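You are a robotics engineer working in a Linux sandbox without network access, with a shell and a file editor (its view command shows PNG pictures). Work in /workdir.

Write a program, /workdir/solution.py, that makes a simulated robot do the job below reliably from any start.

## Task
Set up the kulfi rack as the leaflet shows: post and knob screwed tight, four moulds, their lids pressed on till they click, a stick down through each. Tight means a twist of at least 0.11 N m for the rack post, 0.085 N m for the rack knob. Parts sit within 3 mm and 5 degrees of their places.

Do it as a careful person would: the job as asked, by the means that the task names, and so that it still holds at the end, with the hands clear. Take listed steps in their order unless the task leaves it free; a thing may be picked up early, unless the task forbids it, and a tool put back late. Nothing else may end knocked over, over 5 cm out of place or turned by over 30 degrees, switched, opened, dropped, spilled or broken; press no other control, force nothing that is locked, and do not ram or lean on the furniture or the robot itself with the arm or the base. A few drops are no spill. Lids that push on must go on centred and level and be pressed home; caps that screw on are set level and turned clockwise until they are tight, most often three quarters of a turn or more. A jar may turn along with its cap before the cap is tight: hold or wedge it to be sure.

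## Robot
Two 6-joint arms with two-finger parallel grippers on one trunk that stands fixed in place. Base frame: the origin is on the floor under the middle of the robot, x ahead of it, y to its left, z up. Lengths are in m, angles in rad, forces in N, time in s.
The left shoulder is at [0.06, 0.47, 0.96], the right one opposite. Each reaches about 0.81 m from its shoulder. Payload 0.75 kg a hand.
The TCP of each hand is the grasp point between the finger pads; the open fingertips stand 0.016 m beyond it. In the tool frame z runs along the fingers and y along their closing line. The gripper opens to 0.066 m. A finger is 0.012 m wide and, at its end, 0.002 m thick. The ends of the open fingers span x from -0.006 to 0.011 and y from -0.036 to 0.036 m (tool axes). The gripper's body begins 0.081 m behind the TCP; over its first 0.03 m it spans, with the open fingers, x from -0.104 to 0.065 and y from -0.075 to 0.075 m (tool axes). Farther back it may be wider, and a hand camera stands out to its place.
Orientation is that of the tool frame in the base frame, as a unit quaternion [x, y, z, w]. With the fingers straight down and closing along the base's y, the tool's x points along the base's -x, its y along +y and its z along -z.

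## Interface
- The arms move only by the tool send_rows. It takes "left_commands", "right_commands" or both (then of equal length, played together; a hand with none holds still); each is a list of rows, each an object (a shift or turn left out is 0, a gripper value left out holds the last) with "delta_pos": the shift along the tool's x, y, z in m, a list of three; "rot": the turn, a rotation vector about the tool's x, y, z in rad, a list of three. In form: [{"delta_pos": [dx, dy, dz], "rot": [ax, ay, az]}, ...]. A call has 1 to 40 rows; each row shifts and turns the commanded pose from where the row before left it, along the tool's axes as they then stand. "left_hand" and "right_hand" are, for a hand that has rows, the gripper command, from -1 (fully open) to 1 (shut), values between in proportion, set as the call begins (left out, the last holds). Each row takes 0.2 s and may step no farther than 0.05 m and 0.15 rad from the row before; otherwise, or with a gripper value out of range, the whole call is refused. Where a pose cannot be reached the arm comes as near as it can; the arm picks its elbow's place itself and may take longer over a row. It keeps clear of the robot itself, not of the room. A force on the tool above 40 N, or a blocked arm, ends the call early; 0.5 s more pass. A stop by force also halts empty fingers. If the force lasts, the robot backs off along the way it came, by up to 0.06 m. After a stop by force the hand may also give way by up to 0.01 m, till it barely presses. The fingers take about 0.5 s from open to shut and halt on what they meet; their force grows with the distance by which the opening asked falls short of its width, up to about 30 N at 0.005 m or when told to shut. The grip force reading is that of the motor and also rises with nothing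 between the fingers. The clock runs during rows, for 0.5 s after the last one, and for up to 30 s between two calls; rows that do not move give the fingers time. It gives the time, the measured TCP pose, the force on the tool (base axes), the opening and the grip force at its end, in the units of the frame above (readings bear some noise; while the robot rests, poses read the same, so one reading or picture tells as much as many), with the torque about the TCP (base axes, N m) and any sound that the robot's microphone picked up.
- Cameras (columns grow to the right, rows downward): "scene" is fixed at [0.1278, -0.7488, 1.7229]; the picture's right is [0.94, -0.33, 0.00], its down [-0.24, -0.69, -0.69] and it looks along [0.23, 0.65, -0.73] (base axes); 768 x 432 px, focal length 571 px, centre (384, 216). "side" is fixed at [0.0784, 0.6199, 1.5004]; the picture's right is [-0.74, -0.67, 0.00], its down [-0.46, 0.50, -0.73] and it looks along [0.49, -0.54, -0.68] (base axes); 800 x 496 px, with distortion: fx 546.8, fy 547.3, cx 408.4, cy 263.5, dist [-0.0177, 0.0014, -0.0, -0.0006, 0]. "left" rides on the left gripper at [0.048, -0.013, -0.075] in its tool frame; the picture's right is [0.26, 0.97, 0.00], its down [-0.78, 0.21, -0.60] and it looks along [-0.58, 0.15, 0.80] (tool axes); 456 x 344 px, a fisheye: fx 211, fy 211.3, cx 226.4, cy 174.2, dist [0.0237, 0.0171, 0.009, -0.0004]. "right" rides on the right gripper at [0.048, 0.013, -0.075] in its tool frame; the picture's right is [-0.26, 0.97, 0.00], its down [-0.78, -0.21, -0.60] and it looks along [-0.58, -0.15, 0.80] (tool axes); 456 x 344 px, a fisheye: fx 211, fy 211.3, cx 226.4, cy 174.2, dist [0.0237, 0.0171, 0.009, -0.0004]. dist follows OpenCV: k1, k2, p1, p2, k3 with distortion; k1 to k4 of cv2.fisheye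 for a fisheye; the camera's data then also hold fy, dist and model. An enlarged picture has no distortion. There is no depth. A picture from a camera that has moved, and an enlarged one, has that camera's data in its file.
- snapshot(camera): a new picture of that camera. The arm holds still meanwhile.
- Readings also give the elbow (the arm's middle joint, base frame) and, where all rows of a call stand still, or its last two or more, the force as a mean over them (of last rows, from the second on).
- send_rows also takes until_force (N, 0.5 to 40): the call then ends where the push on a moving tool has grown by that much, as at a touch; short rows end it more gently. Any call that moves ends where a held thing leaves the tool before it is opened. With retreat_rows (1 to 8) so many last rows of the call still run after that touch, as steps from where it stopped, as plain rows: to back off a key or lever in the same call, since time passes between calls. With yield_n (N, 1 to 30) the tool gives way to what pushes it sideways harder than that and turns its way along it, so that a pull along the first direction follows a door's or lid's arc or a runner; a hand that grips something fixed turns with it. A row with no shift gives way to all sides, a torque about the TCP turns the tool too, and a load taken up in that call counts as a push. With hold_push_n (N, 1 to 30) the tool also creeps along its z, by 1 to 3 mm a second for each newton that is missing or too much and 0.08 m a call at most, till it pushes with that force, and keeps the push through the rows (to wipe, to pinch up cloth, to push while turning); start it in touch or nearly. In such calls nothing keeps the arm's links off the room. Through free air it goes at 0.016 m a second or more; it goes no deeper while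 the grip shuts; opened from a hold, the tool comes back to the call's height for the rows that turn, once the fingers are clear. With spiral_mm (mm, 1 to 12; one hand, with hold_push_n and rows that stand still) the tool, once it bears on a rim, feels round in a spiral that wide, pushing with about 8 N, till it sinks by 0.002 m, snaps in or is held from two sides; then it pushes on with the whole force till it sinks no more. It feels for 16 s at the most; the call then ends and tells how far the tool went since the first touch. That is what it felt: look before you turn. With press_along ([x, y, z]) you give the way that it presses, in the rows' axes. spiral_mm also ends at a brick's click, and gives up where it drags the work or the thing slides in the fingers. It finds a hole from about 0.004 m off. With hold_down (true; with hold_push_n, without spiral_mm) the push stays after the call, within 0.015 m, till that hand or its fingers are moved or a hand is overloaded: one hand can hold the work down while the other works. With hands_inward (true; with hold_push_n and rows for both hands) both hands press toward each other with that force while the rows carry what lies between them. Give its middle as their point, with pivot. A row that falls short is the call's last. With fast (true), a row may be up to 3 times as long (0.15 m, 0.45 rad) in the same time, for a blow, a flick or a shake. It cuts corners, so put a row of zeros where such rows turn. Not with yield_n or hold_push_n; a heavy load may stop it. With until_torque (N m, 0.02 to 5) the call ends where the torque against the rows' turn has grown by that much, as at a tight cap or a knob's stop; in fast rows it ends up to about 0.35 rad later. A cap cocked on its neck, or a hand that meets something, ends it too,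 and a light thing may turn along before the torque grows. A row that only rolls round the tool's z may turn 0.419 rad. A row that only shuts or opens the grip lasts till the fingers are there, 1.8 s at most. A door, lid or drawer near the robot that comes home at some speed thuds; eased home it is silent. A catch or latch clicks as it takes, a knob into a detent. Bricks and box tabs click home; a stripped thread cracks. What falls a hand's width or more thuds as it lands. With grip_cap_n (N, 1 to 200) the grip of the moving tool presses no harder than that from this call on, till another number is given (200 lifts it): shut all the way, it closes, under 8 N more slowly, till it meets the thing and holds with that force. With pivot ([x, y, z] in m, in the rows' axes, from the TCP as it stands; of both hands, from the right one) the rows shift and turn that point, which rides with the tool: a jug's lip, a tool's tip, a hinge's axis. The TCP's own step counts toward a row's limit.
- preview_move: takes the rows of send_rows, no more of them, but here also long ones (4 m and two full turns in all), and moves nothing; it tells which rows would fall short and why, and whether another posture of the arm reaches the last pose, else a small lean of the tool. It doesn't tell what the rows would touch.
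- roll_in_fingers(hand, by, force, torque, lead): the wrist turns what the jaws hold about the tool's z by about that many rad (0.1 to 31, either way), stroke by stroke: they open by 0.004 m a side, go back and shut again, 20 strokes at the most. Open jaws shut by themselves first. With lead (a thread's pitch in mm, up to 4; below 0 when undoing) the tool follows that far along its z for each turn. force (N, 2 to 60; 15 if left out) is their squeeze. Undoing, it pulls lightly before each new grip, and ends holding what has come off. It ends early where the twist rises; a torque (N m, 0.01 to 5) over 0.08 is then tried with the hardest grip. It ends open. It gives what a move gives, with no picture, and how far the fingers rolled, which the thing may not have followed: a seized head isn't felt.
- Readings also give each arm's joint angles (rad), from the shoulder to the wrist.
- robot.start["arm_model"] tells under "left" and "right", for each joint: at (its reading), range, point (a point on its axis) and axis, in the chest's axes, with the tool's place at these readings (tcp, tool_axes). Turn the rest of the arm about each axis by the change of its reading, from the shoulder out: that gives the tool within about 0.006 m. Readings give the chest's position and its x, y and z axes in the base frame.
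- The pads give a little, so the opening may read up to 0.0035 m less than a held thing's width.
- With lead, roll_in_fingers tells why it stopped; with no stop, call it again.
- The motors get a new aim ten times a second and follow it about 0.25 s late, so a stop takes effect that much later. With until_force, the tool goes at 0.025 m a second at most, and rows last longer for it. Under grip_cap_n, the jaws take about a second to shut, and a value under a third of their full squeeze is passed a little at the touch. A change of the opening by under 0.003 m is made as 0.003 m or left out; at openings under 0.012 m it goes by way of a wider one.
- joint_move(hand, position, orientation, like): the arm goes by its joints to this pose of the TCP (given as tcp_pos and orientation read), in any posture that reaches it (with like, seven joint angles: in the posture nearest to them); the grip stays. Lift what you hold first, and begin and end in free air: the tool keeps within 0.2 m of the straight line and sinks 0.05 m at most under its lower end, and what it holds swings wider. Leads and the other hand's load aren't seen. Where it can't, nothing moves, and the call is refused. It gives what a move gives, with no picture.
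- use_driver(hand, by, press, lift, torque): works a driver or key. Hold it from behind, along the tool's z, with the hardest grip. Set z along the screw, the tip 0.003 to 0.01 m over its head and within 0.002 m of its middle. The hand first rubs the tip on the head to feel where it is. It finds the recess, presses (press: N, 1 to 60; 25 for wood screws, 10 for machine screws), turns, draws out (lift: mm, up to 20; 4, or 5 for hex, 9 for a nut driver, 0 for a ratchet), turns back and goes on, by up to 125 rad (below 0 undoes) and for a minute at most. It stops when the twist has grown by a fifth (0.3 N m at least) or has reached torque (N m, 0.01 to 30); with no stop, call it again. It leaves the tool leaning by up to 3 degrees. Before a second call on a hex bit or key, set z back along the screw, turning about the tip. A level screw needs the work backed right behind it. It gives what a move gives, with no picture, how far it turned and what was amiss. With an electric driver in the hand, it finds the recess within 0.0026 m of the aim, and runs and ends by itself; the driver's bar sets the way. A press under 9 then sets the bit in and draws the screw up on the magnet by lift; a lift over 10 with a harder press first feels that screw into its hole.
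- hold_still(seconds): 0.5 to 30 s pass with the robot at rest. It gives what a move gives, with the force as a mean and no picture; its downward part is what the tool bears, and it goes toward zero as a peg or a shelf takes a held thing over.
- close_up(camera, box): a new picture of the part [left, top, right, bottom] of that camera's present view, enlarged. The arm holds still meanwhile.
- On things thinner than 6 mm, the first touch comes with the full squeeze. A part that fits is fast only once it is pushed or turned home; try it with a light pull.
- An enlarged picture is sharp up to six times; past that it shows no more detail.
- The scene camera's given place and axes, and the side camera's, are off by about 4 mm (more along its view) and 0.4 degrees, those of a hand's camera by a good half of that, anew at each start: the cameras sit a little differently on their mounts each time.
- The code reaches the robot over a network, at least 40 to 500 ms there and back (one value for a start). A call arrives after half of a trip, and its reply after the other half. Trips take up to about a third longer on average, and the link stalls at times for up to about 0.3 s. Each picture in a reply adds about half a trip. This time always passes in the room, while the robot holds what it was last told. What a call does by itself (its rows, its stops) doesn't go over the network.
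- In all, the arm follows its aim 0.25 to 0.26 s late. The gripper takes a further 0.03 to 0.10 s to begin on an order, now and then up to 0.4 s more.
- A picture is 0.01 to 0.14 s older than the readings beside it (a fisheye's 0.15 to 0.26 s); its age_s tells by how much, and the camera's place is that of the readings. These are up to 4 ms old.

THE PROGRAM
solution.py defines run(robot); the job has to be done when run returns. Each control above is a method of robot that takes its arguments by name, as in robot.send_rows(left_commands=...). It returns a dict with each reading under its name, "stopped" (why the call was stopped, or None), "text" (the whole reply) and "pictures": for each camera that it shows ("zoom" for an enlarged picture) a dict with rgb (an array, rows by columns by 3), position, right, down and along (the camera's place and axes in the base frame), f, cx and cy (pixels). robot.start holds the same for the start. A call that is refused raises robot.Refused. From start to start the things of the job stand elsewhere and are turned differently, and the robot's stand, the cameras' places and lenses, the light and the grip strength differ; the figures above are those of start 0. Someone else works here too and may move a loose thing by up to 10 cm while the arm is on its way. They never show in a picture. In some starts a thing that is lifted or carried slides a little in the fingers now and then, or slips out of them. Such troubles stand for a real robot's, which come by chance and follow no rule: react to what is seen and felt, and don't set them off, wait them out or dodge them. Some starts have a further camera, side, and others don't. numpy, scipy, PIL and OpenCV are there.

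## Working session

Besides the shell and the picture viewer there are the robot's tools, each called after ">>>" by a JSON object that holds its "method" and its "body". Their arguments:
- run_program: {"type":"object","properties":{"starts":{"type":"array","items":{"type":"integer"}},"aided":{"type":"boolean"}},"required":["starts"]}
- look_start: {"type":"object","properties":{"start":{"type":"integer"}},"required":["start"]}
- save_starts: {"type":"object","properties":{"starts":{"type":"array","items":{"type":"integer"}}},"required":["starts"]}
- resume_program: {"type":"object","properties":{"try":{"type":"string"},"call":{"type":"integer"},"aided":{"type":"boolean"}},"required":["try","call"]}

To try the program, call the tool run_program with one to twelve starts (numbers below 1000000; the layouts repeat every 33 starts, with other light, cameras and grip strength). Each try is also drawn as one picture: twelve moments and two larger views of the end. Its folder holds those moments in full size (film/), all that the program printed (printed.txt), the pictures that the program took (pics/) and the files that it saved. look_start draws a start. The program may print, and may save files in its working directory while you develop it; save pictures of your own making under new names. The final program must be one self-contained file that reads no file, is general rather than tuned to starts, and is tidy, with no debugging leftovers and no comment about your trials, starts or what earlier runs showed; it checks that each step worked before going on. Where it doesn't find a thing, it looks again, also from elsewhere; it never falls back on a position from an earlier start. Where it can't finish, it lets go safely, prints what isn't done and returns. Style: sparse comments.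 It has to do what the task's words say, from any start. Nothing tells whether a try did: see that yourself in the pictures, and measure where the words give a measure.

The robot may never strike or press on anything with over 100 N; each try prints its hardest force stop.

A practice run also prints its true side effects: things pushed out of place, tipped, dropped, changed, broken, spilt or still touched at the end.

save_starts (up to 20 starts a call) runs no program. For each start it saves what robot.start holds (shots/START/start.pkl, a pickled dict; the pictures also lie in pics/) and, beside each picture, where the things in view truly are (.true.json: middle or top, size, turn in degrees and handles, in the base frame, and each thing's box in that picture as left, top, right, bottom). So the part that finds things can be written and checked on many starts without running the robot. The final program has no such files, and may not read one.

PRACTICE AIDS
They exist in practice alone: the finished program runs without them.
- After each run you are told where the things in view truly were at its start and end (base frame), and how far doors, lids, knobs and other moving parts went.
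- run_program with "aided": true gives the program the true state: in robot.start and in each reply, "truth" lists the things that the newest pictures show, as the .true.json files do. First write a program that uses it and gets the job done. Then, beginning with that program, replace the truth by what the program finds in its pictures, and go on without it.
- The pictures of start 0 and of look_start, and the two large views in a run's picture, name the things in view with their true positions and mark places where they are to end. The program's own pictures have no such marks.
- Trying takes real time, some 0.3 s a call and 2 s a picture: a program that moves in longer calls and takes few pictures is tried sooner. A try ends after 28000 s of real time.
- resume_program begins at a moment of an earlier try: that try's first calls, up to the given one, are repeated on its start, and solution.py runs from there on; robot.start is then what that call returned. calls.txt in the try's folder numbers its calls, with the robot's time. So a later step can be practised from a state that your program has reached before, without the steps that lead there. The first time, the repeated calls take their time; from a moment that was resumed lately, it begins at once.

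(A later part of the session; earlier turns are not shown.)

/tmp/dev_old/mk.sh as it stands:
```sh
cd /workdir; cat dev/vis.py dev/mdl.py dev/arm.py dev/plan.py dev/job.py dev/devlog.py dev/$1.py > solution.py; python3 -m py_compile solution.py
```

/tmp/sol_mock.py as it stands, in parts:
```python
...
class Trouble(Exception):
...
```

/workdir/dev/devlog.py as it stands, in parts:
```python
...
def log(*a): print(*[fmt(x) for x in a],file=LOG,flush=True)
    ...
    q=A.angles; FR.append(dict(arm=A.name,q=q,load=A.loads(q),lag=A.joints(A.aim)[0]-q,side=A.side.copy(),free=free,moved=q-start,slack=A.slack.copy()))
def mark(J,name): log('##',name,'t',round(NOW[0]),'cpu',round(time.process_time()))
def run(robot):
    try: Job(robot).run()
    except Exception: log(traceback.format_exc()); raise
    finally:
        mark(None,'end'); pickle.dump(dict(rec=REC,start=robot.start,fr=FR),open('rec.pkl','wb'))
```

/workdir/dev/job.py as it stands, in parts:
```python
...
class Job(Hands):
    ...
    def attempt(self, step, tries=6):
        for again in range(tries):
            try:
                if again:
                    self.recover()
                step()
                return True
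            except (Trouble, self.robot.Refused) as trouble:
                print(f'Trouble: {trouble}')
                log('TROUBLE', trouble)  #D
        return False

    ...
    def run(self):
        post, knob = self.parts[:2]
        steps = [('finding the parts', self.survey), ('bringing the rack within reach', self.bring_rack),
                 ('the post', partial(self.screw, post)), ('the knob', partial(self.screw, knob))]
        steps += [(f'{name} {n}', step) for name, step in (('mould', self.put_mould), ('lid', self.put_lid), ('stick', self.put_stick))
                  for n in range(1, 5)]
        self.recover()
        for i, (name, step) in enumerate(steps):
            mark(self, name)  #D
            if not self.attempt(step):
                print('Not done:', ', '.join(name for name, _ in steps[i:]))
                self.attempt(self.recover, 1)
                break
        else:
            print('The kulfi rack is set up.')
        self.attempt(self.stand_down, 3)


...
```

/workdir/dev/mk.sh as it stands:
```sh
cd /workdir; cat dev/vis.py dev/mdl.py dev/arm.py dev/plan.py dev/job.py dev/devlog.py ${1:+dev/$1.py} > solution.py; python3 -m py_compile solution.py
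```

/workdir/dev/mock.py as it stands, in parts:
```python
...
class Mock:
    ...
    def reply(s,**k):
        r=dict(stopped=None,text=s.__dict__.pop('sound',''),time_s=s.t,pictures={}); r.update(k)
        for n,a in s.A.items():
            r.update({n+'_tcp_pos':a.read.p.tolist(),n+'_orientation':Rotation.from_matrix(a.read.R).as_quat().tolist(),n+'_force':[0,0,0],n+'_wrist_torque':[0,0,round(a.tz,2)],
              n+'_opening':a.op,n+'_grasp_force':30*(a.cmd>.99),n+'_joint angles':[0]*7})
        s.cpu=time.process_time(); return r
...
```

>>> {"method": "run_program", "body": {"starts": [33,34,36,42,43,48,53,56,60,62,64,144], "aided": true}}

```text
start 33: the program crashed; ended at 7 s after 4 calls; force stops 0; side effects: none; picture: runs/021_start33/film.png
truly, at the start (base frame, m): kulfi mould middle [0.486, 0.13, 0.775], turned -90.0 degrees; bamboo stick middle [0.579, -0.2, 0.809], turned -90.0 degrees; kulfi mould middle [0.486, 0.205, 0.775], turned -90.0 degrees; bamboo stick middle [0.579, -0.235, 0.809], turned -90.0 degrees; kulfi mould middle [0.486, 0.28, 0.775], turned -90.0 degrees; bamboo stick middle [0.579, -0.27, 0.809], turned -90.0 degrees; kulfi mould middle [0.486, 0.355, 0.775], turned -90.0 degrees; bamboo stick middle [0.579, -0.305, 0.809], turned -90.0 degrees; rack post middle [0.354, 0.18, 0.796], turned -90.0 degrees; rack knob middle [0.32, 0.293, 0.757], turned 126.0 degrees; mould lid middle [0.36, -0.067, 0.753], turned -95.0 degrees; mould lid middle [0.525, -0.241, 0.753], turned 152.0 degrees; mould lid middle [0.57, -0.376, 0.753], turned -75.0 degrees; mould lid middle [0.656, -0.266, 0.751], turned -172.0 degrees; kulfi rack middle [0.519, -0.02, 0.794], turned -90.0 degrees; green parts board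 middle [0.469, -0.02, 0.756], turned -90.0 degrees
truly, at the end (base frame, m): kulfi mould middle [0.486, 0.13, 0.775], turned -90.0 degrees; bamboo stick middle [0.579, -0.2, 0.809], turned -90.0 degrees; kulfi mould middle [0.486, 0.205, 0.775], turned -90.0 degrees; bamboo stick middle [0.579, -0.235, 0.809], turned -90.0 degrees; kulfi mould middle [0.486, 0.28, 0.775], turned -90.0 degrees; bamboo stick middle [0.579, -0.27, 0.809], turned -90.0 degrees; kulfi mould middle [0.486, 0.355, 0.775], turned -90.0 degrees; bamboo stick middle [0.579, -0.305, 0.809], turned -90.0 degrees; rack post middle [0.354, 0.18, 0.796], turned -90.0 degrees; rack knob middle [0.32, 0.293, 0.757], turned 126.0 degrees; mould lid middle [0.36, -0.067, 0.753], turned -95.0 degrees; mould lid middle [0.525, -0.241, 0.753], turned 152.0 degrees; mould lid middle [0.57, -0.376, 0.753], turned -75.0 degrees; mould lid middle [0.656, -0.266, 0.751], turned -172.0 degrees; kulfi rack middle [0.519, -0.02, 0.794], turned -90.0 degrees; green parts board middle [0.469, -0.02, 0.756], turned -90.0 degrees
Traceback (most recent call last):
  File "solution.py", line 1659, in run
    try: Job(robot).run()
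         ~~~~~~~~~~~~~~^^
  File "solution.py", line 1624, in run
    if not self.attempt(step):
           ~~~~~~~~~~~~^^^^^^
  File "solution.py", line 1601, in attempt
    step()
    ~~~~^^
  File "solution.py", line 1317, in survey
    self.search(4)
    ~~~~~~~~~~~^^^
  File "solution.py", line 1087, in search
    placed = self.watch(arm, points, (0, 15, 30), (.22, .28))
  File "solution.py", line 1025, in watch
    return self.look(arm)
           ~~~~~~~~~^^^^^
  File "solution.py", line 958, in look
    view, free, other = arm.picture(focus), free or {}, self.other(arm)
                        ~~~~~~~~~~~^^^^^^^
  File "solution.py", line 768, in picture
    record(self, reply['pictures']['zoom' if box else self.name], box, reply)  #D
    ~~~~~~^^^^^^^^^^^^^^^^^^^^^^^^^^^^^^^^^^^^^^^^^^^^^^^^^^^^^^^^^^^^^^^^^^^
  File "solution.py", line 1650, in record
    REC.append(dict(pic=pic,cam=cam or A.name,zoom=box,arm=A.name,op=A.opening,hand=(A.pose.p,A.pose.R),eye=(A.camera()[0].p,A.camera()[0].R),truth=reply.get('truth'),t=reply['time_s']))
                                                                                                                                                                         ~~~~~^^^^^^^^^^
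KeyError: 'time_s'

start 34: the program crashed; ended at 7 s after 4 calls; force stops 0; side effects: none; picture: runs/021_start34/film.png
truly, at the start (base frame, m): kulfi mould middle [0.486, 0.03, 0.775], turned -90.0 degrees; bamboo stick middle [0.579, -0.3, 0.809], turned -90.0 degrees; kulfi mould middle [0.486, 0.105, 0.775], turned -90.0 degrees; bamboo stick middle [0.579, -0.335, 0.809], turned -90.0 degrees; kulfi mould middle [0.486, 0.18, 0.775], turned -90.0 degrees; bamboo stick middle [0.579, -0.37, 0.809], turned -90.0 degrees; kulfi mould middle [0.486, 0.255, 0.775], turned -90.0 degrees; bamboo stick middle [0.579, -0.405, 0.809], turned -90.0 degrees; rack post middle [0.354, 0.08, 0.796], turned -90.0 degrees; rack knob middle [0.586, 0.248, 0.757], turned 98.0 degrees; mould lid middle [0.324, -0.468, 0.753], turned -102.0 degrees; mould lid middle [0.338, -0.368, 0.753], turned -56.0 degrees; mould lid middle [0.674, -0.246, 0.747], turned 178.0 degrees; mould lid middle [0.376, -0.173, 0.753], turned 74.0 degrees; kulfi rack middle [0.519, -0.12, 0.794], turned -90.0 degrees; green parts board middle [0.469, -0.12, 0.756], turned -90.0 degrees
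truly, at the end (base frame, m): kulfi mould middle [0.486, 0.03, 0.775], turned -90.0 degrees; bamboo stick middle [0.579, -0.3, 0.809], turned -90.0 degrees; kulfi mould middle [0.486, 0.105, 0.775], turned -90.0 degrees; bamboo stick middle [0.579, -0.335, 0.809], turned -90.0 degrees; kulfi mould middle [0.486, 0.18, 0.775], turned -90.0 degrees; bamboo stick middle [0.579, -0.37, 0.809], turned -90.0 degrees; kulfi mould middle [0.486, 0.255, 0.775], turned -90.0 degrees; bamboo stick middle [0.579, -0.405, 0.809], turned -90.0 degrees; rack post middle [0.354, 0.08, 0.796], turned -90.0 degrees; rack knob middle [0.586, 0.248, 0.757], turned 98.0 degrees; mould lid middle [0.324, -0.468, 0.753], turned -102.0 degrees; mould lid middle [0.338, -0.368, 0.753], turned -56.0 degrees; mould lid middle [0.674, -0.246, 0.747], turned 178.0 degrees; mould lid middle [0.376, -0.173, 0.753], turned 74.0 degrees; kulfi rack middle [0.519, -0.12, 0.794], turned -90.0 degrees; green parts board middle [0.469, -0.12, 0.756], turned -90.0 degrees
Traceback (most recent call last):
  File "solution.py", line 1659, in run
    try: Job(robot).run()
         ~~~~~~~~~~~~~~^^
  File "solution.py", line 1624, in run
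    if not self.attempt(step):
           ~~~~~~~~~~~~^^^^^^
  File "solution.py", line 1601, in attempt
    step()
    ~~~~^^
  File "solution.py", line 1317, in survey
    self.search(4)
    ~~~~~~~~~~~^^^
  File "solution.py", line 1087, in search
    placed = self.watch(arm, points, (0, 15, 30), (.22, .28))
  File "solution.py", line 1025, in watch
    return self.look(arm)
           ~~~~~~~~~^^^^^
  File "solution.py", line 958, in look
    view, free, other = arm.picture(focus), free or {}, self.other(arm)
                        ~~~~~~~~~~~^^^^^^^
  File "solution.py", line 768, in picture
    record(self, reply['pictures']['zoom' if box else self.name], box, reply)  #D
    ~~~~~~^^^^^^^^^^^^^^^^^^^^^^^^^^^^^^^^^^^^^^^^^^^^^^^^^^^^^^^^^^^^^^^^^^^
  File "solution.py", line 1650, in record
    REC.append(dict(pic=pic,cam=cam or A.name,zoom=box,arm=A.name,op=A.opening,hand=(A.pose.p,A.pose.R),eye=(A.camera()[0].p,A.camera()[0].R),truth=reply.get('truth'),t=reply['time_s']))
                                                                                                                                                                         ~~~~~^^^^^^^^^^
KeyError: 'time_s'

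start 36: the program crashed; ended at 5 s after 4 calls; force stops 0; side effects: none; picture: runs/021_start36/film.png
truly, at the start (base frame, m): kulfi mould middle [0.436, 0.13, 0.775], turned -90.0 degrees; bamboo stick middle [0.529, -0.2, 0.809], turned -90.0 degrees; kulfi mould middle [0.436, 0.205, 0.775], turned -90.0 degrees; bamboo stick middle [0.529, -0.235, 0.809], turned -90.0 degrees; kulfi mould middle [0.436, 0.28, 0.775], turned -90.0 degrees; bamboo stick middle [0.529, -0.27, 0.809], turned -90.0 degrees; kulfi mould middle [0.436, 0.355, 0.775], turned -90.0 degrees; bamboo stick middle [0.529, -0.305, 0.809], turned -90.0 degrees; rack post middle [0.304, 0.18, 0.796], turned -90.0 degrees; rack knob middle [0.27, 0.277, 0.757], turned 28.0 degrees; mould lid middle [0.442, -0.226, 0.753], turned -99.0 degrees; mould lid middle [0.424, -0.384, 0.753], turned 153.0 degrees; mould lid middle [0.612, -0.172, 0.749], turned 100.0 degrees; mould lid middle [0.321, -0.071, 0.753], turned -9.0 degrees; kulfi rack middle [0.469, -0.02, 0.794], turned -90.0 degrees; green parts board middle [0.419, -0.02, 0.756], turned -90.0 degrees
truly, at the end (base frame, m): kulfi mould middle [0.436, 0.13, 0.775], turned -90.0 degrees; bamboo stick middle [0.529, -0.2, 0.809], turned -90.0 degrees; kulfi mould middle [0.436, 0.205, 0.775], turned -90.0 degrees; bamboo stick middle [0.529, -0.235, 0.809], turned -90.0 degrees; kulfi mould middle [0.436, 0.28, 0.775], turned -90.0 degrees; bamboo stick middle [0.529, -0.27, 0.809], turned -90.0 degrees; kulfi mould middle [0.436, 0.355, 0.775], turned -90.0 degrees; bamboo stick middle [0.529, -0.305, 0.809], turned -90.0 degrees; rack post middle [0.304, 0.18, 0.796], turned -90.0 degrees; rack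 knob middle [0.27, 0.277, 0.757], turned 28.0 degrees; mould lid middle [0.442, -0.226, 0.753], turned -99.0 degrees; mould lid middle [0.424, -0.384, 0.753], turned 153.0 degrees; mould lid middle [0.612, -0.172, 0.749], turned 100.0 degrees; mould lid middle [0.321, -0.071, 0.753], turned -9.0 degrees; kulfi rack middle [0.469, -0.02, 0.794], turned -90.0 degrees; green parts board middle [0.419, -0.02, 0.756], turned -90.0 degrees
Traceback (most recent call last):
  File "solution.py", line 1659, in run
    try: Job(robot).run()
         ~~~~~~~~~~~~~~^^
  File "solution.py", line 1624, in run
    if not self.attempt(step):
           ~~~~~~~~~~~~^^^^^^
  File "solution.py", line 1601, in attempt
    step()
    ~~~~^^
  File "solution.py", line 1317, in survey
    self.search(4)
    ~~~~~~~~~~~^^^
  File "solution.py", line 1087, in search
    placed = self.watch(arm, points, (0, 15, 30), (.22, .28))
  File "solution.py", line 1025, in watch
    return self.look(arm)
           ~~~~~~~~~^^^^^
  File "solution.py", line 958, in look
    view, free, other = arm.picture(focus), free or {}, self.other(arm)
                        ~~~~~~~~~~~^^^^^^^
  File "solution.py", line 768, in picture
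    record(self, reply['pictures']['zoom' if box else self.name], box, reply)  #D
    ~~~~~~^^^^^^^^^^^^^^^^^^^^^^^^^^^^^^^^^^^^^^^^^^^^^^^^^^^^^^^^^^^^^^^^^^^
  File "solution.py", line 1650, in record
    REC.append(dict(pic=pic,cam=cam or A.name,zoom=box,arm=A.name,op=A.opening,hand=(A.pose.p,A.pose.R),eye=(A.camera()[0].p,A.camera()[0].R),truth=reply.get('truth'),t=reply['time_s']))
                                                                                                                                                                         ~~~~~^^^^^^^^^^
KeyError: 'time_s'

start 42: the program crashed; ended at 6 s after 4 calls; force stops 0; side effects: none; picture: runs/021_start42/film.png
truly, at the start (base frame, m): kulfi mould middle [0.536, -0.02, 0.775], turned -90.0 degrees; bamboo stick middle [0.629, -0.35, 0.809], turned -90.0 degrees; kulfi mould middle [0.536, 0.055, 0.775], turned -90.0 degrees; bamboo stick middle [0.629, -0.385, 0.809], turned -90.0 degrees; kulfi mould middle [0.536, 0.13, 0.775], turned -90.0 degrees; bamboo stick middle [0.629, -0.42, 0.809], turned -90.0 degrees; kulfi mould middle [0.536, 0.205, 0.775], turned -90.0 degrees; bamboo stick middle [0.629, -0.455, 0.809], turned -90.0 degrees; rack post middle [0.404, 0.03, 0.796], turned -90.0 degrees; rack knob middle [0.373, 0.112, 0.757], turned 137.0 degrees; mould lid middle [0.598, -0.552, 0.753], turned -33.0 degrees; mould lid middle [0.397, -0.229, 0.753], turned -131.0 degrees; mould lid middle [0.393, -0.04, 0.753], turned 140.0 degrees; mould lid middle [0.71, -0.453, 0.749], turned 80.0 degrees; kulfi rack middle [0.569, -0.17, 0.794], turned -90.0 degrees; green parts board middle [0.519, -0.17, 0.756], turned -90.0 degrees
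truly, at the end (base frame, m): kulfi mould middle [0.536, -0.02, 0.775], turned -90.0 degrees; bamboo stick middle [0.629, -0.35, 0.809], turned -90.0 degrees; kulfi mould middle [0.536, 0.055, 0.775], turned -90.0 degrees; bamboo stick middle [0.629, -0.385, 0.809], turned -90.0 degrees; kulfi mould middle [0.536, 0.13, 0.775], turned -90.0 degrees; bamboo stick middle [0.629, -0.42, 0.809], turned -90.0 degrees; kulfi mould middle [0.536, 0.205, 0.775], turned -90.0 degrees; bamboo stick middle [0.629, -0.455, 0.809], turned -90.0 degrees; rack post middle [0.404, 0.03, 0.796], turned -90.0 degrees; rack knob middle [0.373, 0.112, 0.757], turned 137.0 degrees; mould lid middle [0.598, -0.552, 0.753], turned -33.0 degrees; mould lid middle [0.397, -0.229, 0.753], turned -131.0 degrees; mould lid middle [0.393, -0.04, 0.753], turned 140.0 degrees; mould lid middle [0.71, -0.453, 0.749], turned 80.0 degrees; kulfi rack middle [0.569, -0.17, 0.794], turned -90.0 degrees; green parts board middle [0.519, -0.17, 0.756], turned -90.0 degrees
Traceback (most recent call last):
  File "solution.py", line 1659, in run
    try: Job(robot).run()
         ~~~~~~~~~~~~~~^^
  File "solution.py", line 1624, in run
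    if not self.attempt(step):
           ~~~~~~~~~~~~^^^^^^
  File "solution.py", line 1601, in attempt
    step()
    ~~~~^^
  File "solution.py", line 1317, in survey
    self.search(4)
    ~~~~~~~~~~~^^^
  File "solution.py", line 1087, in search
    placed = self.watch(arm, points, (0, 15, 30), (.22, .28))
  File "solution.py", line 1025, in watch
    return self.look(arm)
           ~~~~~~~~~^^^^^
  File "solution.py", line 958, in look
    view, free, other = arm.picture(focus), free or {}, self.other(arm)
                        ~~~~~~~~~~~^^^^^^^
  File "solution.py", line 768, in picture
    record(self, reply['pictures']['zoom' if box else self.name], box, reply)  #D
    ~~~~~~^^^^^^^^^^^^^^^^^^^^^^^^^^^^^^^^^^^^^^^^^^^^^^^^^^^^^^^^^^^^^^^^^^^
  File "solution.py", line 1650, in record
    REC.append(dict(pic=pic,cam=cam or A.name,zoom=box,arm=A.name,op=A.opening,hand=(A.pose.p,A.pose.R),eye=(A.camera()[0].p,A.camera()[0].R),truth=reply.get('truth'),t=reply['time_s']))
                                                                                                                                                                         ~~~~~^^^^^^^^^^
KeyError: 'time_s'

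start 43: the program crashed; ended at 6 s after 4 calls; force stops 0; side effects: none; picture: runs/021_start43/film.png
truly, at the start (base frame, m): kulfi mould middle [0.436, 0.08, 0.775], turned -90.0 degrees; bamboo stick middle [0.529, -0.25, 0.809], turned -90.0 degrees; kulfi mould middle [0.436, 0.155, 0.775], turned -90.0 degrees; bamboo stick middle [0.529, -0.285, 0.809], turned -90.0 degrees; kulfi mould middle [0.436, 0.23, 0.775], turned -90.0 degrees; bamboo stick middle [0.529, -0.32, 0.809], turned -90.0 degrees; kulfi mould middle [0.436, 0.305, 0.775], turned -90.0 degrees; bamboo stick middle [0.529, -0.355, 0.809], turned -90.0 degrees; rack post middle [0.304, 0.13, 0.796], turned -90.0 degrees; rack knob middle [0.59, 0.069, 0.757], turned 56.0 degrees; mould lid middle [0.608, -0.299, 0.75], turned 103.0 degrees; mould lid middle [0.27, -0.16, 0.753], turned -138.0 degrees; mould lid middle [0.258, -0.346, 0.753], turned -16.0 degrees; mould lid middle [0.585, -0.208, 0.753], turned -75.0 degrees; kulfi rack middle [0.469, -0.07, 0.794], turned -90.0 degrees; green parts board middle [0.419, -0.07, 0.756], turned -90.0 degrees
truly, at the end (base frame, m): kulfi mould middle [0.436, 0.08, 0.775], turned -90.0 degrees; bamboo stick middle [0.529, -0.25, 0.809], turned -90.0 degrees; kulfi mould middle [0.436, 0.155, 0.775], turned -90.0 degrees; bamboo stick middle [0.529, -0.285, 0.809], turned -90.0 degrees; kulfi mould middle [0.436, 0.23, 0.775], turned -90.0 degrees; bamboo stick middle [0.529, -0.32, 0.809], turned -90.0 degrees; kulfi mould middle [0.436, 0.305, 0.775], turned -90.0 degrees; bamboo stick middle [0.529, -0.355, 0.809], turned -90.0 degrees; rack post middle [0.304, 0.13, 0.796], turned -90.0 degrees; rack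 knob middle [0.59, 0.069, 0.757], turned 56.0 degrees; mould lid middle [0.608, -0.299, 0.75], turned 103.0 degrees; mould lid middle [0.27, -0.16, 0.753], turned -138.0 degrees; mould lid middle [0.258, -0.346, 0.753], turned -16.0 degrees; mould lid middle [0.585, -0.208, 0.753], turned -75.0 degrees; kulfi rack middle [0.469, -0.07, 0.794], turned -90.0 degrees; green parts board middle [0.419, -0.07, 0.756], turned -90.0 degrees
Traceback (most recent call last):
  File "solution.py", line 1659, in run
    try: Job(robot).run()
         ~~~~~~~~~~~~~~^^
  File "solution.py", line 1624, in run
    if not self.attempt(step):
           ~~~~~~~~~~~~^^^^^^
  File "solution.py", line 1601, in attempt
    step()
    ~~~~^^
  File "solution.py", line 1317, in survey
    self.search(4)
    ~~~~~~~~~~~^^^
  File "solution.py", line 1087, in search
    placed = self.watch(arm, points, (0, 15, 30), (.22, .28))
  File "solution.py", line 1025, in watch
    return self.look(arm)
           ~~~~~~~~~^^^^^
  File "solution.py", line 958, in look
    view, free, other = arm.picture(focus), free or {}, self.other(arm)
                        ~~~~~~~~~~~^^^^^^^
  File "solution.py", line 768, in picture
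    record(self, reply['pictures']['zoom' if box else self.name], box, reply)  #D
    ~~~~~~^^^^^^^^^^^^^^^^^^^^^^^^^^^^^^^^^^^^^^^^^^^^^^^^^^^^^^^^^^^^^^^^^^^
  File "solution.py", line 1650, in record
    REC.append(dict(pic=pic,cam=cam or A.name,zoom=box,arm=A.name,op=A.opening,hand=(A.pose.p,A.pose.R),eye=(A.camera()[0].p,A.camera()[0].R),truth=reply.get('truth'),t=reply['time_s']))
                                                                                                                                                                         ~~~~~^^^^^^^^^^
KeyError: 'time_s'

start 48: the program crashed; ended at 4 s after 3 calls; force stops 0; side effects: none; picture: runs/021_start48/film.png
truly, at the start (base frame, m): kulfi mould middle [0.386, 0.08, 0.775], turned -90.0 degrees; bamboo stick middle [0.479, -0.25, 0.809], turned -90.0 degrees; kulfi mould middle [0.386, 0.155, 0.775], turned -90.0 degrees; bamboo stick middle [0.479, -0.285, 0.809], turned -90.0 degrees; kulfi mould middle [0.386, 0.23, 0.775], turned -90.0 degrees; bamboo stick middle [0.479, -0.32, 0.809], turned -90.0 degrees; kulfi mould middle [0.386, 0.305, 0.775], turned -90.0 degrees; bamboo stick middle [0.479, -0.355, 0.809], turned -90.0 degrees; rack post middle [0.254, 0.13, 0.796], turned -90.0 degrees; rack knob middle [0.532, 0.046, 0.757], turned -58.0 degrees; mould lid middle [0.293, -0.028, 0.753], turned 59.0 degrees; mould lid middle [0.249, -0.134, 0.753], turned -86.0 degrees; mould lid middle [0.505, -0.403, 0.753], turned -158.0 degrees; mould lid middle [0.408, -0.344, 0.753], turned -66.0 degrees; kulfi rack middle [0.419, -0.07, 0.794], turned -90.0 degrees; green parts board middle [0.369, -0.07, 0.756], turned -90.0 degrees
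truly, at the end (base frame, m): kulfi mould middle [0.386, 0.08, 0.775], turned -90.0 degrees; bamboo stick middle [0.479, -0.25, 0.809], turned -90.0 degrees; kulfi mould middle [0.386, 0.155, 0.775], turned -90.0 degrees; bamboo stick middle [0.479, -0.285, 0.809], turned -90.0 degrees; kulfi mould middle [0.386, 0.23, 0.775], turned -90.0 degrees; bamboo stick middle [0.479, -0.32, 0.809], turned -90.0 degrees; kulfi mould middle [0.386, 0.305, 0.775], turned -90.0 degrees; bamboo stick middle [0.479, -0.355, 0.809], turned -90.0 degrees; rack post middle [0.254, 0.13, 0.796], turned -90.0 degrees; rack knob middle [0.532, 0.046, 0.757], turned -58.0 degrees; mould lid middle [0.293, -0.028, 0.753], turned 59.0 degrees; mould lid middle [0.249, -0.134, 0.753], turned -86.0 degrees; mould lid middle [0.505, -0.403, 0.753], turned -158.0 degrees; mould lid middle [0.408, -0.344, 0.753], turned -66.0 degrees; kulfi rack middle [0.419, -0.07, 0.794], turned -90.0 degrees; green parts board middle [0.369, -0.07, 0.756], turned -90.0 degrees
Traceback (most recent call last):
  File "solution.py", line 1659, in run
    try: Job(robot).run()
         ~~~~~~~~~~~~~~^^
  File "solution.py", line 1624, in run
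    if not self.attempt(step):
           ~~~~~~~~~~~~^^^^^^
  File "solution.py", line 1601, in attempt
    step()
    ~~~~^^
  File "solution.py", line 1317, in survey
    self.search(4)
    ~~~~~~~~~~~^^^
  File "solution.py", line 1089, in search
    self.calibrate(arm)
    ~~~~~~~~~~~~~~^^^^^
  File "solution.py", line 974, in calibrate
    view, pose, H = arm.picture(), arm.eye(arm.state), np.eye(len(arm.state))[10:16]
                    ~~~~~~~~~~~^^
  File "solution.py", line 768, in picture
    record(self, reply['pictures']['zoom' if box else self.name], box, reply)  #D
    ~~~~~~^^^^^^^^^^^^^^^^^^^^^^^^^^^^^^^^^^^^^^^^^^^^^^^^^^^^^^^^^^^^^^^^^^^
  File "solution.py", line 1650, in record
    REC.append(dict(pic=pic,cam=cam or A.name,zoom=box,arm=A.name,op=A.opening,hand=(A.pose.p,A.pose.R),eye=(A.camera()[0].p,A.camera()[0].R),truth=reply.get('truth'),t=reply['time_s']))
                                                                                                                                                                         ~~~~~^^^^^^^^^^
KeyError: 'time_s'

start 53: the program crashed; ended at 2 s after 3 calls; force stops 0; side effects: none; picture: runs/021_start53/film.png
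truly, at the start (base frame, m): kulfi mould middle [0.386, 0.13, 0.775], turned -90.0 degrees; bamboo stick middle [0.479, -0.2, 0.809], turned -90.0 degrees; kulfi mould middle [0.386, 0.205, 0.775], turned -90.0 degrees; bamboo stick middle [0.479, -0.235, 0.809], turned -90.0 degrees; kulfi mould middle [0.386, 0.28, 0.775], turned -90.0 degrees; bamboo stick middle [0.479, -0.27, 0.809], turned -90.0 degrees; kulfi mould middle [0.386, 0.355, 0.775], turned -90.0 degrees; bamboo stick middle [0.479, -0.305, 0.809], turned -90.0 degrees; rack post middle [0.254, 0.18, 0.796], turned -90.0 degrees; rack knob middle [0.481, 0.329, 0.757], turned 51.0 degrees; mould lid middle [0.408, -0.388, 0.753], turned 42.0 degrees; mould lid middle [0.555, -0.277, 0.751], turned 92.0 degrees; mould lid middle [0.337, -0.229, 0.753], turned 78.0 degrees; mould lid middle [0.244, -0.019, 0.753], turned 109.0 degrees; kulfi rack middle [0.419, -0.02, 0.794], turned -90.0 degrees; green parts board middle [0.369, -0.02, 0.756], turned -90.0 degrees
truly, at the end (base frame, m): kulfi mould middle [0.386, 0.13, 0.775], turned -90.0 degrees; bamboo stick middle [0.479, -0.2, 0.809], turned -90.0 degrees; kulfi mould middle [0.386, 0.205, 0.775], turned -90.0 degrees; bamboo stick middle [0.479, -0.235, 0.809], turned -90.0 degrees; kulfi mould middle [0.386, 0.28, 0.775], turned -90.0 degrees; bamboo stick middle [0.479, -0.27, 0.809], turned -90.0 degrees; kulfi mould middle [0.386, 0.355, 0.775], turned -90.0 degrees; bamboo stick middle [0.479, -0.305, 0.809], turned -90.0 degrees; rack post middle [0.254, 0.18, 0.796], turned -90.0 degrees; rack knob middle [0.481, 0.329, 0.757], turned 51.0 degrees; mould lid middle [0.408, -0.388, 0.753], turned 42.0 degrees; mould lid middle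 [0.555, -0.277, 0.751], turned 92.0 degrees; mould lid middle [0.337, -0.229, 0.753], turned 78.0 degrees; mould lid middle [0.244, -0.019, 0.753], turned 109.0 degrees; kulfi rack middle [0.419, -0.02, 0.794], turned -90.0 degrees; green parts board middle [0.369, -0.02, 0.756], turned -90.0 degrees
Traceback (most recent call last):
  File "solution.py", line 1659, in run
    try: Job(robot).run()
         ~~~~~~~~~~~~~~^^
  File "solution.py", line 1624, in run
    if not self.attempt(step):
           ~~~~~~~~~~~~^^^^^^
  File "solution.py", line 1601, in attempt
    step()
    ~~~~^^
  File "solution.py", line 1317, in survey
    self.search(4)
    ~~~~~~~~~~~^^^
  File "solution.py", line 1089, in search
    self.calibrate(arm)
    ~~~~~~~~~~~~~~^^^^^
  File "solution.py", line 974, in calibrate
    view, pose, H = arm.picture(), arm.eye(arm.state), np.eye(len(arm.state))[10:16]
                    ~~~~~~~~~~~^^
  File "solution.py", line 768, in picture
    record(self, reply['pictures']['zoom' if box else self.name], box, reply)  #D
    ~~~~~~^^^^^^^^^^^^^^^^^^^^^^^^^^^^^^^^^^^^^^^^^^^^^^^^^^^^^^^^^^^^^^^^^^^
  File "solution.py", line 1650, in record
    REC.append(dict(pic=pic,cam=cam or A.name,zoom=box,arm=A.name,op=A.opening,hand=(A.pose.p,A.pose.R),eye=(A.camera()[0].p,A.camera()[0].R),truth=reply.get('truth'),t=reply['time_s']))
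                                                                                                                                                                         ~~~~~^^^^^^^^^^
KeyError: 'time_s'

start 56: the program crashed; ended at 7 s after 4 calls; force stops 0; side effects: none; picture: runs/021_start56/film.png
truly, at the start (base frame, m): kulfi mould middle [0.486, 0.03, 0.775], turned -90.0 degrees; bamboo stick middle [0.579, -0.3, 0.809], turned -90.0 degrees; kulfi mould middle [0.486, 0.105, 0.775], turned -90.0 degrees; bamboo stick middle [0.579, -0.335, 0.809], turned -90.0 degrees; kulfi mould middle [0.486, 0.18, 0.775], turned -90.0 degrees; bamboo stick middle [0.579, -0.37, 0.809], turned -90.0 degrees; kulfi mould middle [0.486, 0.255, 0.775], turned -90.0 degrees; bamboo stick middle [0.579, -0.405, 0.809], turned -90.0 degrees; rack post middle [0.354, 0.08, 0.796], turned -90.0 degrees; rack knob middle [0.602, 0.156, 0.757], turned -165.0 degrees; mould lid middle [0.57, -0.479, 0.753], turned 162.0 degrees; mould lid middle [0.656, -0.353, 0.751], turned -129.0 degrees; mould lid middle [0.359, -0.038, 0.753], turned 95.0 degrees; mould lid middle [0.659, -0.139, 0.75], turned 113.0 degrees; kulfi rack middle [0.519, -0.12, 0.794], turned -90.0 degrees; green parts board middle [0.469, -0.12, 0.756], turned -90.0 degrees
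truly, at the end (base frame, m): kulfi mould middle [0.486, 0.03, 0.775], turned -90.0 degrees; bamboo stick middle [0.579, -0.3, 0.809], turned -90.0 degrees; kulfi mould middle [0.486, 0.105, 0.775], turned -90.0 degrees; bamboo stick middle [0.579, -0.335, 0.809], turned -90.0 degrees; kulfi mould middle [0.486, 0.18, 0.775], turned -90.0 degrees; bamboo stick middle [0.579, -0.37, 0.809], turned -90.0 degrees; kulfi mould middle [0.486, 0.255, 0.775], turned -90.0 degrees; bamboo stick middle [0.579, -0.405, 0.809], turned -90.0 degrees; rack post middle [0.354, 0.08, 0.796], turned -90.0 degrees; rack knob middle [0.602, 0.156, 0.757], turned -165.0 degrees; mould lid middle [0.57, -0.479, 0.753], turned 162.0 degrees; mould lid middle [0.656, -0.353, 0.751], turned -129.0 degrees; mould lid middle [0.359, -0.038, 0.753], turned 95.0 degrees; mould lid middle [0.659, -0.139, 0.75], turned 113.0 degrees; kulfi rack middle [0.519, -0.12, 0.794], turned -90.0 degrees; green parts board middle [0.469, -0.12, 0.756], turned -90.0 degrees
Traceback (most recent call last):
  File "solution.py", line 1659, in run
    try: Job(robot).run()
         ~~~~~~~~~~~~~~^^
  File "solution.py", line 1624, in run
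    if not self.attempt(step):
           ~~~~~~~~~~~~^^^^^^
  File "solution.py", line 1601, in attempt
    step()
    ~~~~^^
  File "solution.py", line 1317, in survey
    self.search(4)
    ~~~~~~~~~~~^^^
  File "solution.py", line 1087, in search
    placed = self.watch(arm, points, (0, 15, 30), (.22, .28))
  File "solution.py", line 1025, in watch
    return self.look(arm)
           ~~~~~~~~~^^^^^
  File "solution.py", line 958, in look
    view, free, other = arm.picture(focus), free or {}, self.other(arm)
                        ~~~~~~~~~~~^^^^^^^
  File "solution.py", line 768, in picture
    record(self, reply['pictures']['zoom' if box else self.name], box, reply)  #D
    ~~~~~~^^^^^^^^^^^^^^^^^^^^^^^^^^^^^^^^^^^^^^^^^^^^^^^^^^^^^^^^^^^^^^^^^^^
  File "solution.py", line 1650, in record
    REC.append(dict(pic=pic,cam=cam or A.name,zoom=box,arm=A.name,op=A.opening,hand=(A.pose.p,A.pose.R),eye=(A.camera()[0].p,A.camera()[0].R),truth=reply.get('truth'),t=reply['time_s']))
                                                                                                                                                                         ~~~~~^^^^^^^^^^
KeyError: 'time_s'

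start 60: the program crashed; ended at 8 s after 4 calls; force stops 0; side effects: none; picture: runs/021_start60/film.png
truly, at the start (base frame, m): kulfi mould middle [0.436, 0.08, 0.775], turned -90.0 degrees; bamboo stick middle [0.529, -0.25, 0.809], turned -90.0 degrees; kulfi mould middle [0.436, 0.155, 0.775], turned -90.0 degrees; bamboo stick middle [0.529, -0.285, 0.809], turned -90.0 degrees; kulfi mould middle [0.436, 0.23, 0.775], turned -90.0 degrees; bamboo stick middle [0.529, -0.32, 0.809], turned -90.0 degrees; kulfi mould middle [0.436, 0.305, 0.775], turned -90.0 degrees; bamboo stick middle [0.529, -0.355, 0.809], turned -90.0 degrees; rack post middle [0.304, 0.13, 0.796], turned -90.0 degrees; rack knob middle [0.267, 0.261, 0.757], turned 100.0 degrees; mould lid middle [0.525, -0.444, 0.753], turned -143.0 degrees; mould lid middle [0.361, -0.353, 0.753], turned 111.0 degrees; mould lid middle [0.536, 0.06, 0.753], turned 58.0 degrees; mould lid middle [0.33, -0.184, 0.753], turned -96.0 degrees; kulfi rack middle [0.469, -0.07, 0.794], turned -90.0 degrees; green parts board middle [0.419, -0.07, 0.756], turned -90.0 degrees
truly, at the end (base frame, m): kulfi mould middle [0.436, 0.08, 0.775], turned -90.0 degrees; bamboo stick middle [0.529, -0.25, 0.809], turned -90.0 degrees; kulfi mould middle [0.436, 0.155, 0.775], turned -90.0 degrees; bamboo stick middle [0.529, -0.285, 0.809], turned -90.0 degrees; kulfi mould middle [0.436, 0.23, 0.775], turned -90.0 degrees; bamboo stick middle [0.529, -0.32, 0.809], turned -90.0 degrees; kulfi mould middle [0.436, 0.305, 0.775], turned -90.0 degrees; bamboo stick middle [0.529, -0.355, 0.809], turned -90.0 degrees; rack post middle [0.304, 0.13, 0.796], turned -90.0 degrees; rack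 knob middle [0.267, 0.261, 0.757], turned 100.0 degrees; mould lid middle [0.525, -0.444, 0.753], turned -143.0 degrees; mould lid middle [0.361, -0.353, 0.753], turned 111.0 degrees; mould lid middle [0.536, 0.06, 0.753], turned 58.0 degrees; mould lid middle [0.33, -0.184, 0.753], turned -96.0 degrees; kulfi rack middle [0.469, -0.07, 0.794], turned -90.0 degrees; green parts board middle [0.419, -0.07, 0.756], turned -90.0 degrees
Traceback (most recent call last):
  File "solution.py", line 1659, in run
    try: Job(robot).run()
         ~~~~~~~~~~~~~~^^
  File "solution.py", line 1624, in run
    if not self.attempt(step):
           ~~~~~~~~~~~~^^^^^^
  File "solution.py", line 1601, in attempt
    step()
    ~~~~^^
  File "solution.py", line 1317, in survey
    self.search(4)
    ~~~~~~~~~~~^^^
  File "solution.py", line 1087, in search
    placed = self.watch(arm, points, (0, 15, 30), (.22, .28))
  File "solution.py", line 1025, in watch
    return self.look(arm)
           ~~~~~~~~~^^^^^
  File "solution.py", line 958, in look
    view, free, other = arm.picture(focus), free or {}, self.other(arm)
                        ~~~~~~~~~~~^^^^^^^
  File "solution.py", line 768, in picture
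    record(self, reply['pictures']['zoom' if box else self.name], box, reply)  #D
    ~~~~~~^^^^^^^^^^^^^^^^^^^^^^^^^^^^^^^^^^^^^^^^^^^^^^^^^^^^^^^^^^^^^^^^^^^
  File "solution.py", line 1650, in record
    REC.append(dict(pic=pic,cam=cam or A.name,zoom=box,arm=A.name,op=A.opening,hand=(A.pose.p,A.pose.R),eye=(A.camera()[0].p,A.camera()[0].R),truth=reply.get('truth'),t=reply['time_s']))
                                                                                                                                                                         ~~~~~^^^^^^^^^^
KeyError: 'time_s'

start 62: the program crashed; ended at 7 s after 4 calls; force stops 0; side effects: none; picture: runs/021_start62/film.png
truly, at the start (base frame, m): kulfi mould middle [0.436, 0.08, 0.775], turned -90.0 degrees; bamboo stick middle [0.529, -0.25, 0.809], turned -90.0 degrees; kulfi mould middle [0.436, 0.155, 0.775], turned -90.0 degrees; bamboo stick middle [0.529, -0.285, 0.809], turned -90.0 degrees; kulfi mould middle [0.436, 0.23, 0.775], turned -90.0 degrees; bamboo stick middle [0.529, -0.32, 0.809], turned -90.0 degrees; kulfi mould middle [0.436, 0.305, 0.775], turned -90.0 degrees; bamboo stick middle [0.529, -0.355, 0.809], turned -90.0 degrees; rack post middle [0.304, 0.13, 0.796], turned -90.0 degrees; rack knob middle [0.563, 0.172, 0.757], turned 35.0 degrees; mould lid middle [0.447, -0.308, 0.753], turned 174.0 degrees; mould lid middle [0.26, -0.161, 0.753], turned 56.0 degrees; mould lid middle [0.525, -0.433, 0.753], turned -164.0 degrees; mould lid middle [0.33, -0.06, 0.753], turned 107.0 degrees; kulfi rack middle [0.469, -0.07, 0.794], turned -90.0 degrees; green parts board middle [0.419, -0.07, 0.756], turned -90.0 degrees
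truly, at the end (base frame, m): kulfi mould middle [0.436, 0.08, 0.775], turned -90.0 degrees; bamboo stick middle [0.529, -0.25, 0.809], turned -90.0 degrees; kulfi mould middle [0.436, 0.155, 0.775], turned -90.0 degrees; bamboo stick middle [0.529, -0.285, 0.809], turned -90.0 degrees; kulfi mould middle [0.436, 0.23, 0.775], turned -90.0 degrees; bamboo stick middle [0.529, -0.32, 0.809], turned -90.0 degrees; kulfi mould middle [0.436, 0.305, 0.775], turned -90.0 degrees; bamboo stick middle [0.529, -0.355, 0.809], turned -90.0 degrees; rack post middle [0.304, 0.13, 0.796], turned -90.0 degrees; rack knob middle [0.563, 0.172, 0.757], turned 35.0 degrees; mould lid middle [0.447, -0.308, 0.753], turned 174.0 degrees; mould lid middle [0.26, -0.161, 0.753], turned 56.0 degrees; mould lid middle [0.525, -0.433, 0.753], turned -164.0 degrees; mould lid middle [0.33, -0.06, 0.753], turned 107.0 degrees; kulfi rack middle [0.469, -0.07, 0.794], turned -90.0 degrees; green parts board middle [0.419, -0.07, 0.756], turned -90.0 degrees
Traceback (most recent call last):
  File "solution.py", line 1659, in run
    try: Job(robot).run()
         ~~~~~~~~~~~~~~^^
  File "solution.py", line 1624, in run
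    if not self.attempt(step):
           ~~~~~~~~~~~~^^^^^^
  File "solution.py", line 1601, in attempt
    step()
    ~~~~^^
  File "solution.py", line 1317, in survey
    self.search(4)
    ~~~~~~~~~~~^^^
  File "solution.py", line 1087, in search
    placed = self.watch(arm, points, (0, 15, 30), (.22, .28))
  File "solution.py", line 1025, in watch
    return self.look(arm)
           ~~~~~~~~~^^^^^
  File "solution.py", line 958, in look
    view, free, other = arm.picture(focus), free or {}, self.other(arm)
                        ~~~~~~~~~~~^^^^^^^
  File "solution.py", line 768, in picture
    record(self, reply['pictures']['zoom' if box else self.name], box, reply)  #D
    ~~~~~~^^^^^^^^^^^^^^^^^^^^^^^^^^^^^^^^^^^^^^^^^^^^^^^^^^^^^^^^^^^^^^^^^^^
  File "solution.py", line 1650, in record
    REC.append(dict(pic=pic,cam=cam or A.name,zoom=box,arm=A.name,op=A.opening,hand=(A.pose.p,A.pose.R),eye=(A.camera()[0].p,A.camera()[0].R),truth=reply.get('truth'),t=reply['time_s']))
                                                                                                                                                                         ~~~~~^^^^^^^^^^
KeyError: 'time_s'

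start 64: the program crashed; ended at 6 s after 4 calls; force stops 0; side effects: none; picture: runs/021_start64/film.png
truly, at the start (base frame, m): kulfi mould middle [0.436, 0.03, 0.775], turned -90.0 degrees; bamboo stick middle [0.529, -0.3, 0.809], turned -90.0 degrees; kulfi mould middle [0.436, 0.105, 0.775], turned -90.0 degrees; bamboo stick middle [0.529, -0.335, 0.809], turned -90.0 degrees; kulfi mould middle [0.436, 0.18, 0.775], turned -90.0 degrees; bamboo stick middle [0.529, -0.37, 0.809], turned -90.0 degrees; kulfi mould middle [0.436, 0.255, 0.775], turned -90.0 degrees; bamboo stick middle [0.529, -0.405, 0.809], turned -90.0 degrees; rack post middle [0.304, 0.08, 0.796], turned -90.0 degrees; rack knob middle [0.269, -0.015, 0.757], turned 68.0 degrees; mould lid middle [0.392, -0.5, 0.753], turned -38.0 degrees; mould lid middle [0.363, -0.372, 0.753], turned 178.0 degrees; mould lid middle [0.325, -0.105, 0.753], turned 84.0 degrees; mould lid middle [0.341, -0.256, 0.753], turned 34.0 degrees; kulfi rack middle [0.469, -0.12, 0.794], turned -90.0 degrees; green parts board middle [0.419, -0.12, 0.756], turned -90.0 degrees
truly, at the end (base frame, m): kulfi mould middle [0.436, 0.03, 0.775], turned -90.0 degrees; bamboo stick middle [0.529, -0.3, 0.809], turned -90.0 degrees; kulfi mould middle [0.436, 0.105, 0.775], turned -90.0 degrees; bamboo stick middle [0.529, -0.335, 0.809], turned -90.0 degrees; kulfi mould middle [0.436, 0.18, 0.775], turned -90.0 degrees; bamboo stick middle [0.529, -0.37, 0.809], turned -90.0 degrees; kulfi mould middle [0.436, 0.255, 0.775], turned -90.0 degrees; bamboo stick middle [0.529, -0.405, 0.809], turned -90.0 degrees; rack post middle [0.304, 0.08, 0.796], turned -90.0 degrees; rack knob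 middle [0.269, -0.015, 0.757], turned 68.0 degrees; mould lid middle [0.392, -0.5, 0.753], turned -38.0 degrees; mould lid middle [0.363, -0.372, 0.753], turned 178.0 degrees; mould lid middle [0.325, -0.105, 0.753], turned 84.0 degrees; mould lid middle [0.341, -0.256, 0.753], turned 34.0 degrees; kulfi rack middle [0.469, -0.12, 0.794], turned -90.0 degrees; green parts board middle [0.419, -0.12, 0.756], turned -90.0 degrees
Traceback (most recent call last):
  File "solution.py", line 1659, in run
    try: Job(robot).run()
         ~~~~~~~~~~~~~~^^
  File "solution.py", line 1624, in run
    if not self.attempt(step):
           ~~~~~~~~~~~~^^^^^^
  File "solution.py", line 1601, in attempt
    step()
    ~~~~^^
  File "solution.py", line 1317, in survey
    self.search(4)
    ~~~~~~~~~~~^^^
  File "solution.py", line 1087, in search
    placed = self.watch(arm, points, (0, 15, 30), (.22, .28))
  File "solution.py", line 1025, in watch
    return self.look(arm)
           ~~~~~~~~~^^^^^
  File "solution.py", line 958, in look
    view, free, other = arm.picture(focus), free or {}, self.other(arm)
                        ~~~~~~~~~~~^^^^^^^
  File "solution.py", line 768, in picture
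    record(self, reply['pictures']['zoom' if box else self.name], box, reply)  #D
    ~~~~~~^^^^^^^^^^^^^^^^^^^^^^^^^^^^^^^^^^^^^^^^^^^^^^^^^^^^^^^^^^^^^^^^^^^
  File "solution.py", line 1650, in record
    REC.append(dict(pic=pic,cam=cam or A.name,zoom=box,arm=A.name,op=A.opening,hand=(A.pose.p,A.pose.R),eye=(A.camera()[0].p,A.camera()[0].R),truth=reply.get('truth'),t=reply['time_s']))
                                                                                                                                                                         ~~~~~^^^^^^^^^^
KeyError: 'time_s'

start 144: the program crashed; ended at 6 s after 4 calls; force stops 0; side effects: none; picture: runs/021_start144/film.png
truly, at the start (base frame, m): kulfi mould middle [0.436, 0.03, 0.775], turned -90.0 degrees; bamboo stick middle [0.529, -0.3, 0.809], turned -90.0 degrees; kulfi mould middle [0.436, 0.105, 0.775], turned -90.0 degrees; bamboo stick middle [0.529, -0.335, 0.809], turned -90.0 degrees; kulfi mould middle [0.436, 0.18, 0.775], turned -90.0 degrees; bamboo stick middle [0.529, -0.37, 0.809], turned -90.0 degrees; kulfi mould middle [0.436, 0.255, 0.775], turned -90.0 degrees; bamboo stick middle [0.529, -0.405, 0.809], turned -90.0 degrees; rack post middle [0.304, 0.08, 0.796], turned -90.0 degrees; rack knob middle [0.28, 0.262, 0.757], turned 83.0 degrees; mould lid middle [0.43, -0.46, 0.753], turned 113.0 degrees; mould lid middle [0.394, -0.365, 0.753], turned 91.0 degrees; mould lid middle [0.593, -0.113, 0.753], turned 70.0 degrees; mould lid middle [0.581, -0.324, 0.753], turned 62.0 degrees; kulfi rack middle [0.469, -0.12, 0.794], turned -90.0 degrees; green parts board middle [0.419, -0.12, 0.756], turned -90.0 degrees
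truly, at the end (base frame, m): kulfi mould middle [0.436, 0.03, 0.775], turned -90.0 degrees; bamboo stick middle [0.529, -0.3, 0.809], turned -90.0 degrees; kulfi mould middle [0.436, 0.105, 0.775], turned -90.0 degrees; bamboo stick middle [0.529, -0.335, 0.809], turned -90.0 degrees; kulfi mould middle [0.436, 0.18, 0.775], turned -90.0 degrees; bamboo stick middle [0.529, -0.37, 0.809], turned -90.0 degrees; kulfi mould middle [0.436, 0.255, 0.775], turned -90.0 degrees; bamboo stick middle [0.529, -0.405, 0.809], turned -90.0 degrees; rack post middle [0.304, 0.08, 0.796], turned -90.0 degrees; rack knob middle [0.28, 0.262, 0.757], turned 83.0 degrees; mould lid middle [0.43, -0.46, 0.753], turned 113.0 degrees; mould lid middle [0.394, -0.365, 0.753], turned 91.0 degrees; mould lid middle [0.593, -0.113, 0.753], turned 70.0 degrees; mould lid middle [0.581, -0.324, 0.753], turned 62.0 degrees; kulfi rack middle [0.469, -0.12, 0.794], turned -90.0 degrees; green parts board middle [0.419, -0.12, 0.756], turned -90.0 degrees
Traceback (most recent call last):
  File "solution.py", line 1659, in run
    try: Job(robot).run()
         ~~~~~~~~~~~~~~^^
  File "solution.py", line 1624, in run
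    if not self.attempt(step):
           ~~~~~~~~~~~~^^^^^^
  File "solution.py", line 1601, in attempt
    step()
    ~~~~^^
  File "solution.py", line 1317, in survey
    self.search(4)
    ~~~~~~~~~~~^^^
  File "solution.py", line 1087, in search
    placed = self.watch(arm, points, (0, 15, 30), (.22, .28))
  File "solution.py", line 1025, in watch
    return self.look(arm)
           ~~~~~~~~~^^^^^
  File "solution.py", line 958, in look
    view, free, other = arm.picture(focus), free or {}, self.other(arm)
                        ~~~~~~~~~~~^^^^^^^
  File "solution.py", line 768, in picture
    record(self, reply['pictures']['zoom' if box else self.name], box, reply)  #D
    ~~~~~~^^^^^^^^^^^^^^^^^^^^^^^^^^^^^^^^^^^^^^^^^^^^^^^^^^^^^^^^^^^^^^^^^^^
  File "solution.py", line 1650, in record
    REC.append(dict(pic=pic,cam=cam or A.name,zoom=box,arm=A.name,op=A.opening,hand=(A.pose.p,A.pose.R),eye=(A.camera()[0].p,A.camera()[0].R),truth=reply.get('truth'),t=reply['time_s']))
                                                                                                                                                                         ~~~~~^^^^^^^^^^
KeyError: 'time_s'
```

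```bash
cd /workdir; python3 - <<'EOF'
import sys; sys.path.insert(0,'dev'); from ed import sub
sub('devlog.py',("t=reply['time_s']))","t=NOW[0]))"),("log(traceback.format_exc()); raise","log(traceback.format_exc()); print('CRASH',traceback.format_exc()[-150:])"),
("def mark(J,name): log('##',name,'t',round(NOW[0]),'cpu',round(time.process_time()))","""STOP=None
def mark(J,name):
    log('##',name,'t',round(NOW[0]),'cpu',round(time.process_time()))
    if name==STOP: raise Trouble('stop')"""))
sub('job.py',("                print(f'Trouble: {trouble}')\n                log('TROUBLE', trouble)  #D\n","                self.trouble = trouble\n                log('TROUBLE', trouble)  #D\n"),
("print('Not done:', ', '.join(name for name, _ in steps[i:]))","print(f'Stopped, as {self.trouble}. Not done:', ', '.join(name for name, _ in steps[i:]))"))
EOF
echo "STOP='the post'" > dev/stop.py; sh dev/mk.sh stop; cat /tmp/mock/*.out | cut -c1-120
```

```text
Trouble: no way to take a lid
Trouble: no way to take a lid
Trouble: no way to take a lid
Trouble: no way to take a lid
Trouble: no way to take a lid
Trouble: no way to take a lid
Not done: lid 4, stick 1, stick 2, stick 3, stick 4
MOCK 0 placed 9 t 764 cpu 36 pics 119 hits 2
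Trouble: no way to take a lid
Trouble: no way to take a lid
Trouble: no way to take a lid
Trouble: no way to take a lid
Trouble: no way to take a lid
Trouble: no way to take a lid
Not done: lid 3, lid 4, stick 1, stick 2, stick 3, stick 4
MOCK 1 placed 8 t 726 cpu 36 pics 112 hits 0
Trouble: no way to take a lid
Trouble: no way to take a lid
Trouble: no way to take a lid
Trouble: no way to take a lid
Trouble: no way to take a lid
Trouble: no way to take a lid
Not done: lid 4, stick 1, stick 2, stick 3, stick 4
MOCK 2 placed 9 t 778 cpu 39 pics 123 hits 1
Trouble: the stick did not go down
Trouble: the stick did not go down
Trouble: the stick did not go down
Trouble: the stick did not go down
Trouble: the stick did not go down
Trouble: the stick did not go down
Not done: stick 3, stick 4
MOCK 3 placed 12 t 1195 cpu 52 pics 206 hits 1
The kulfi rack is set up.
MOCK 4 placed 14 t 1044 cpu 46 pics 178 hits 0
```

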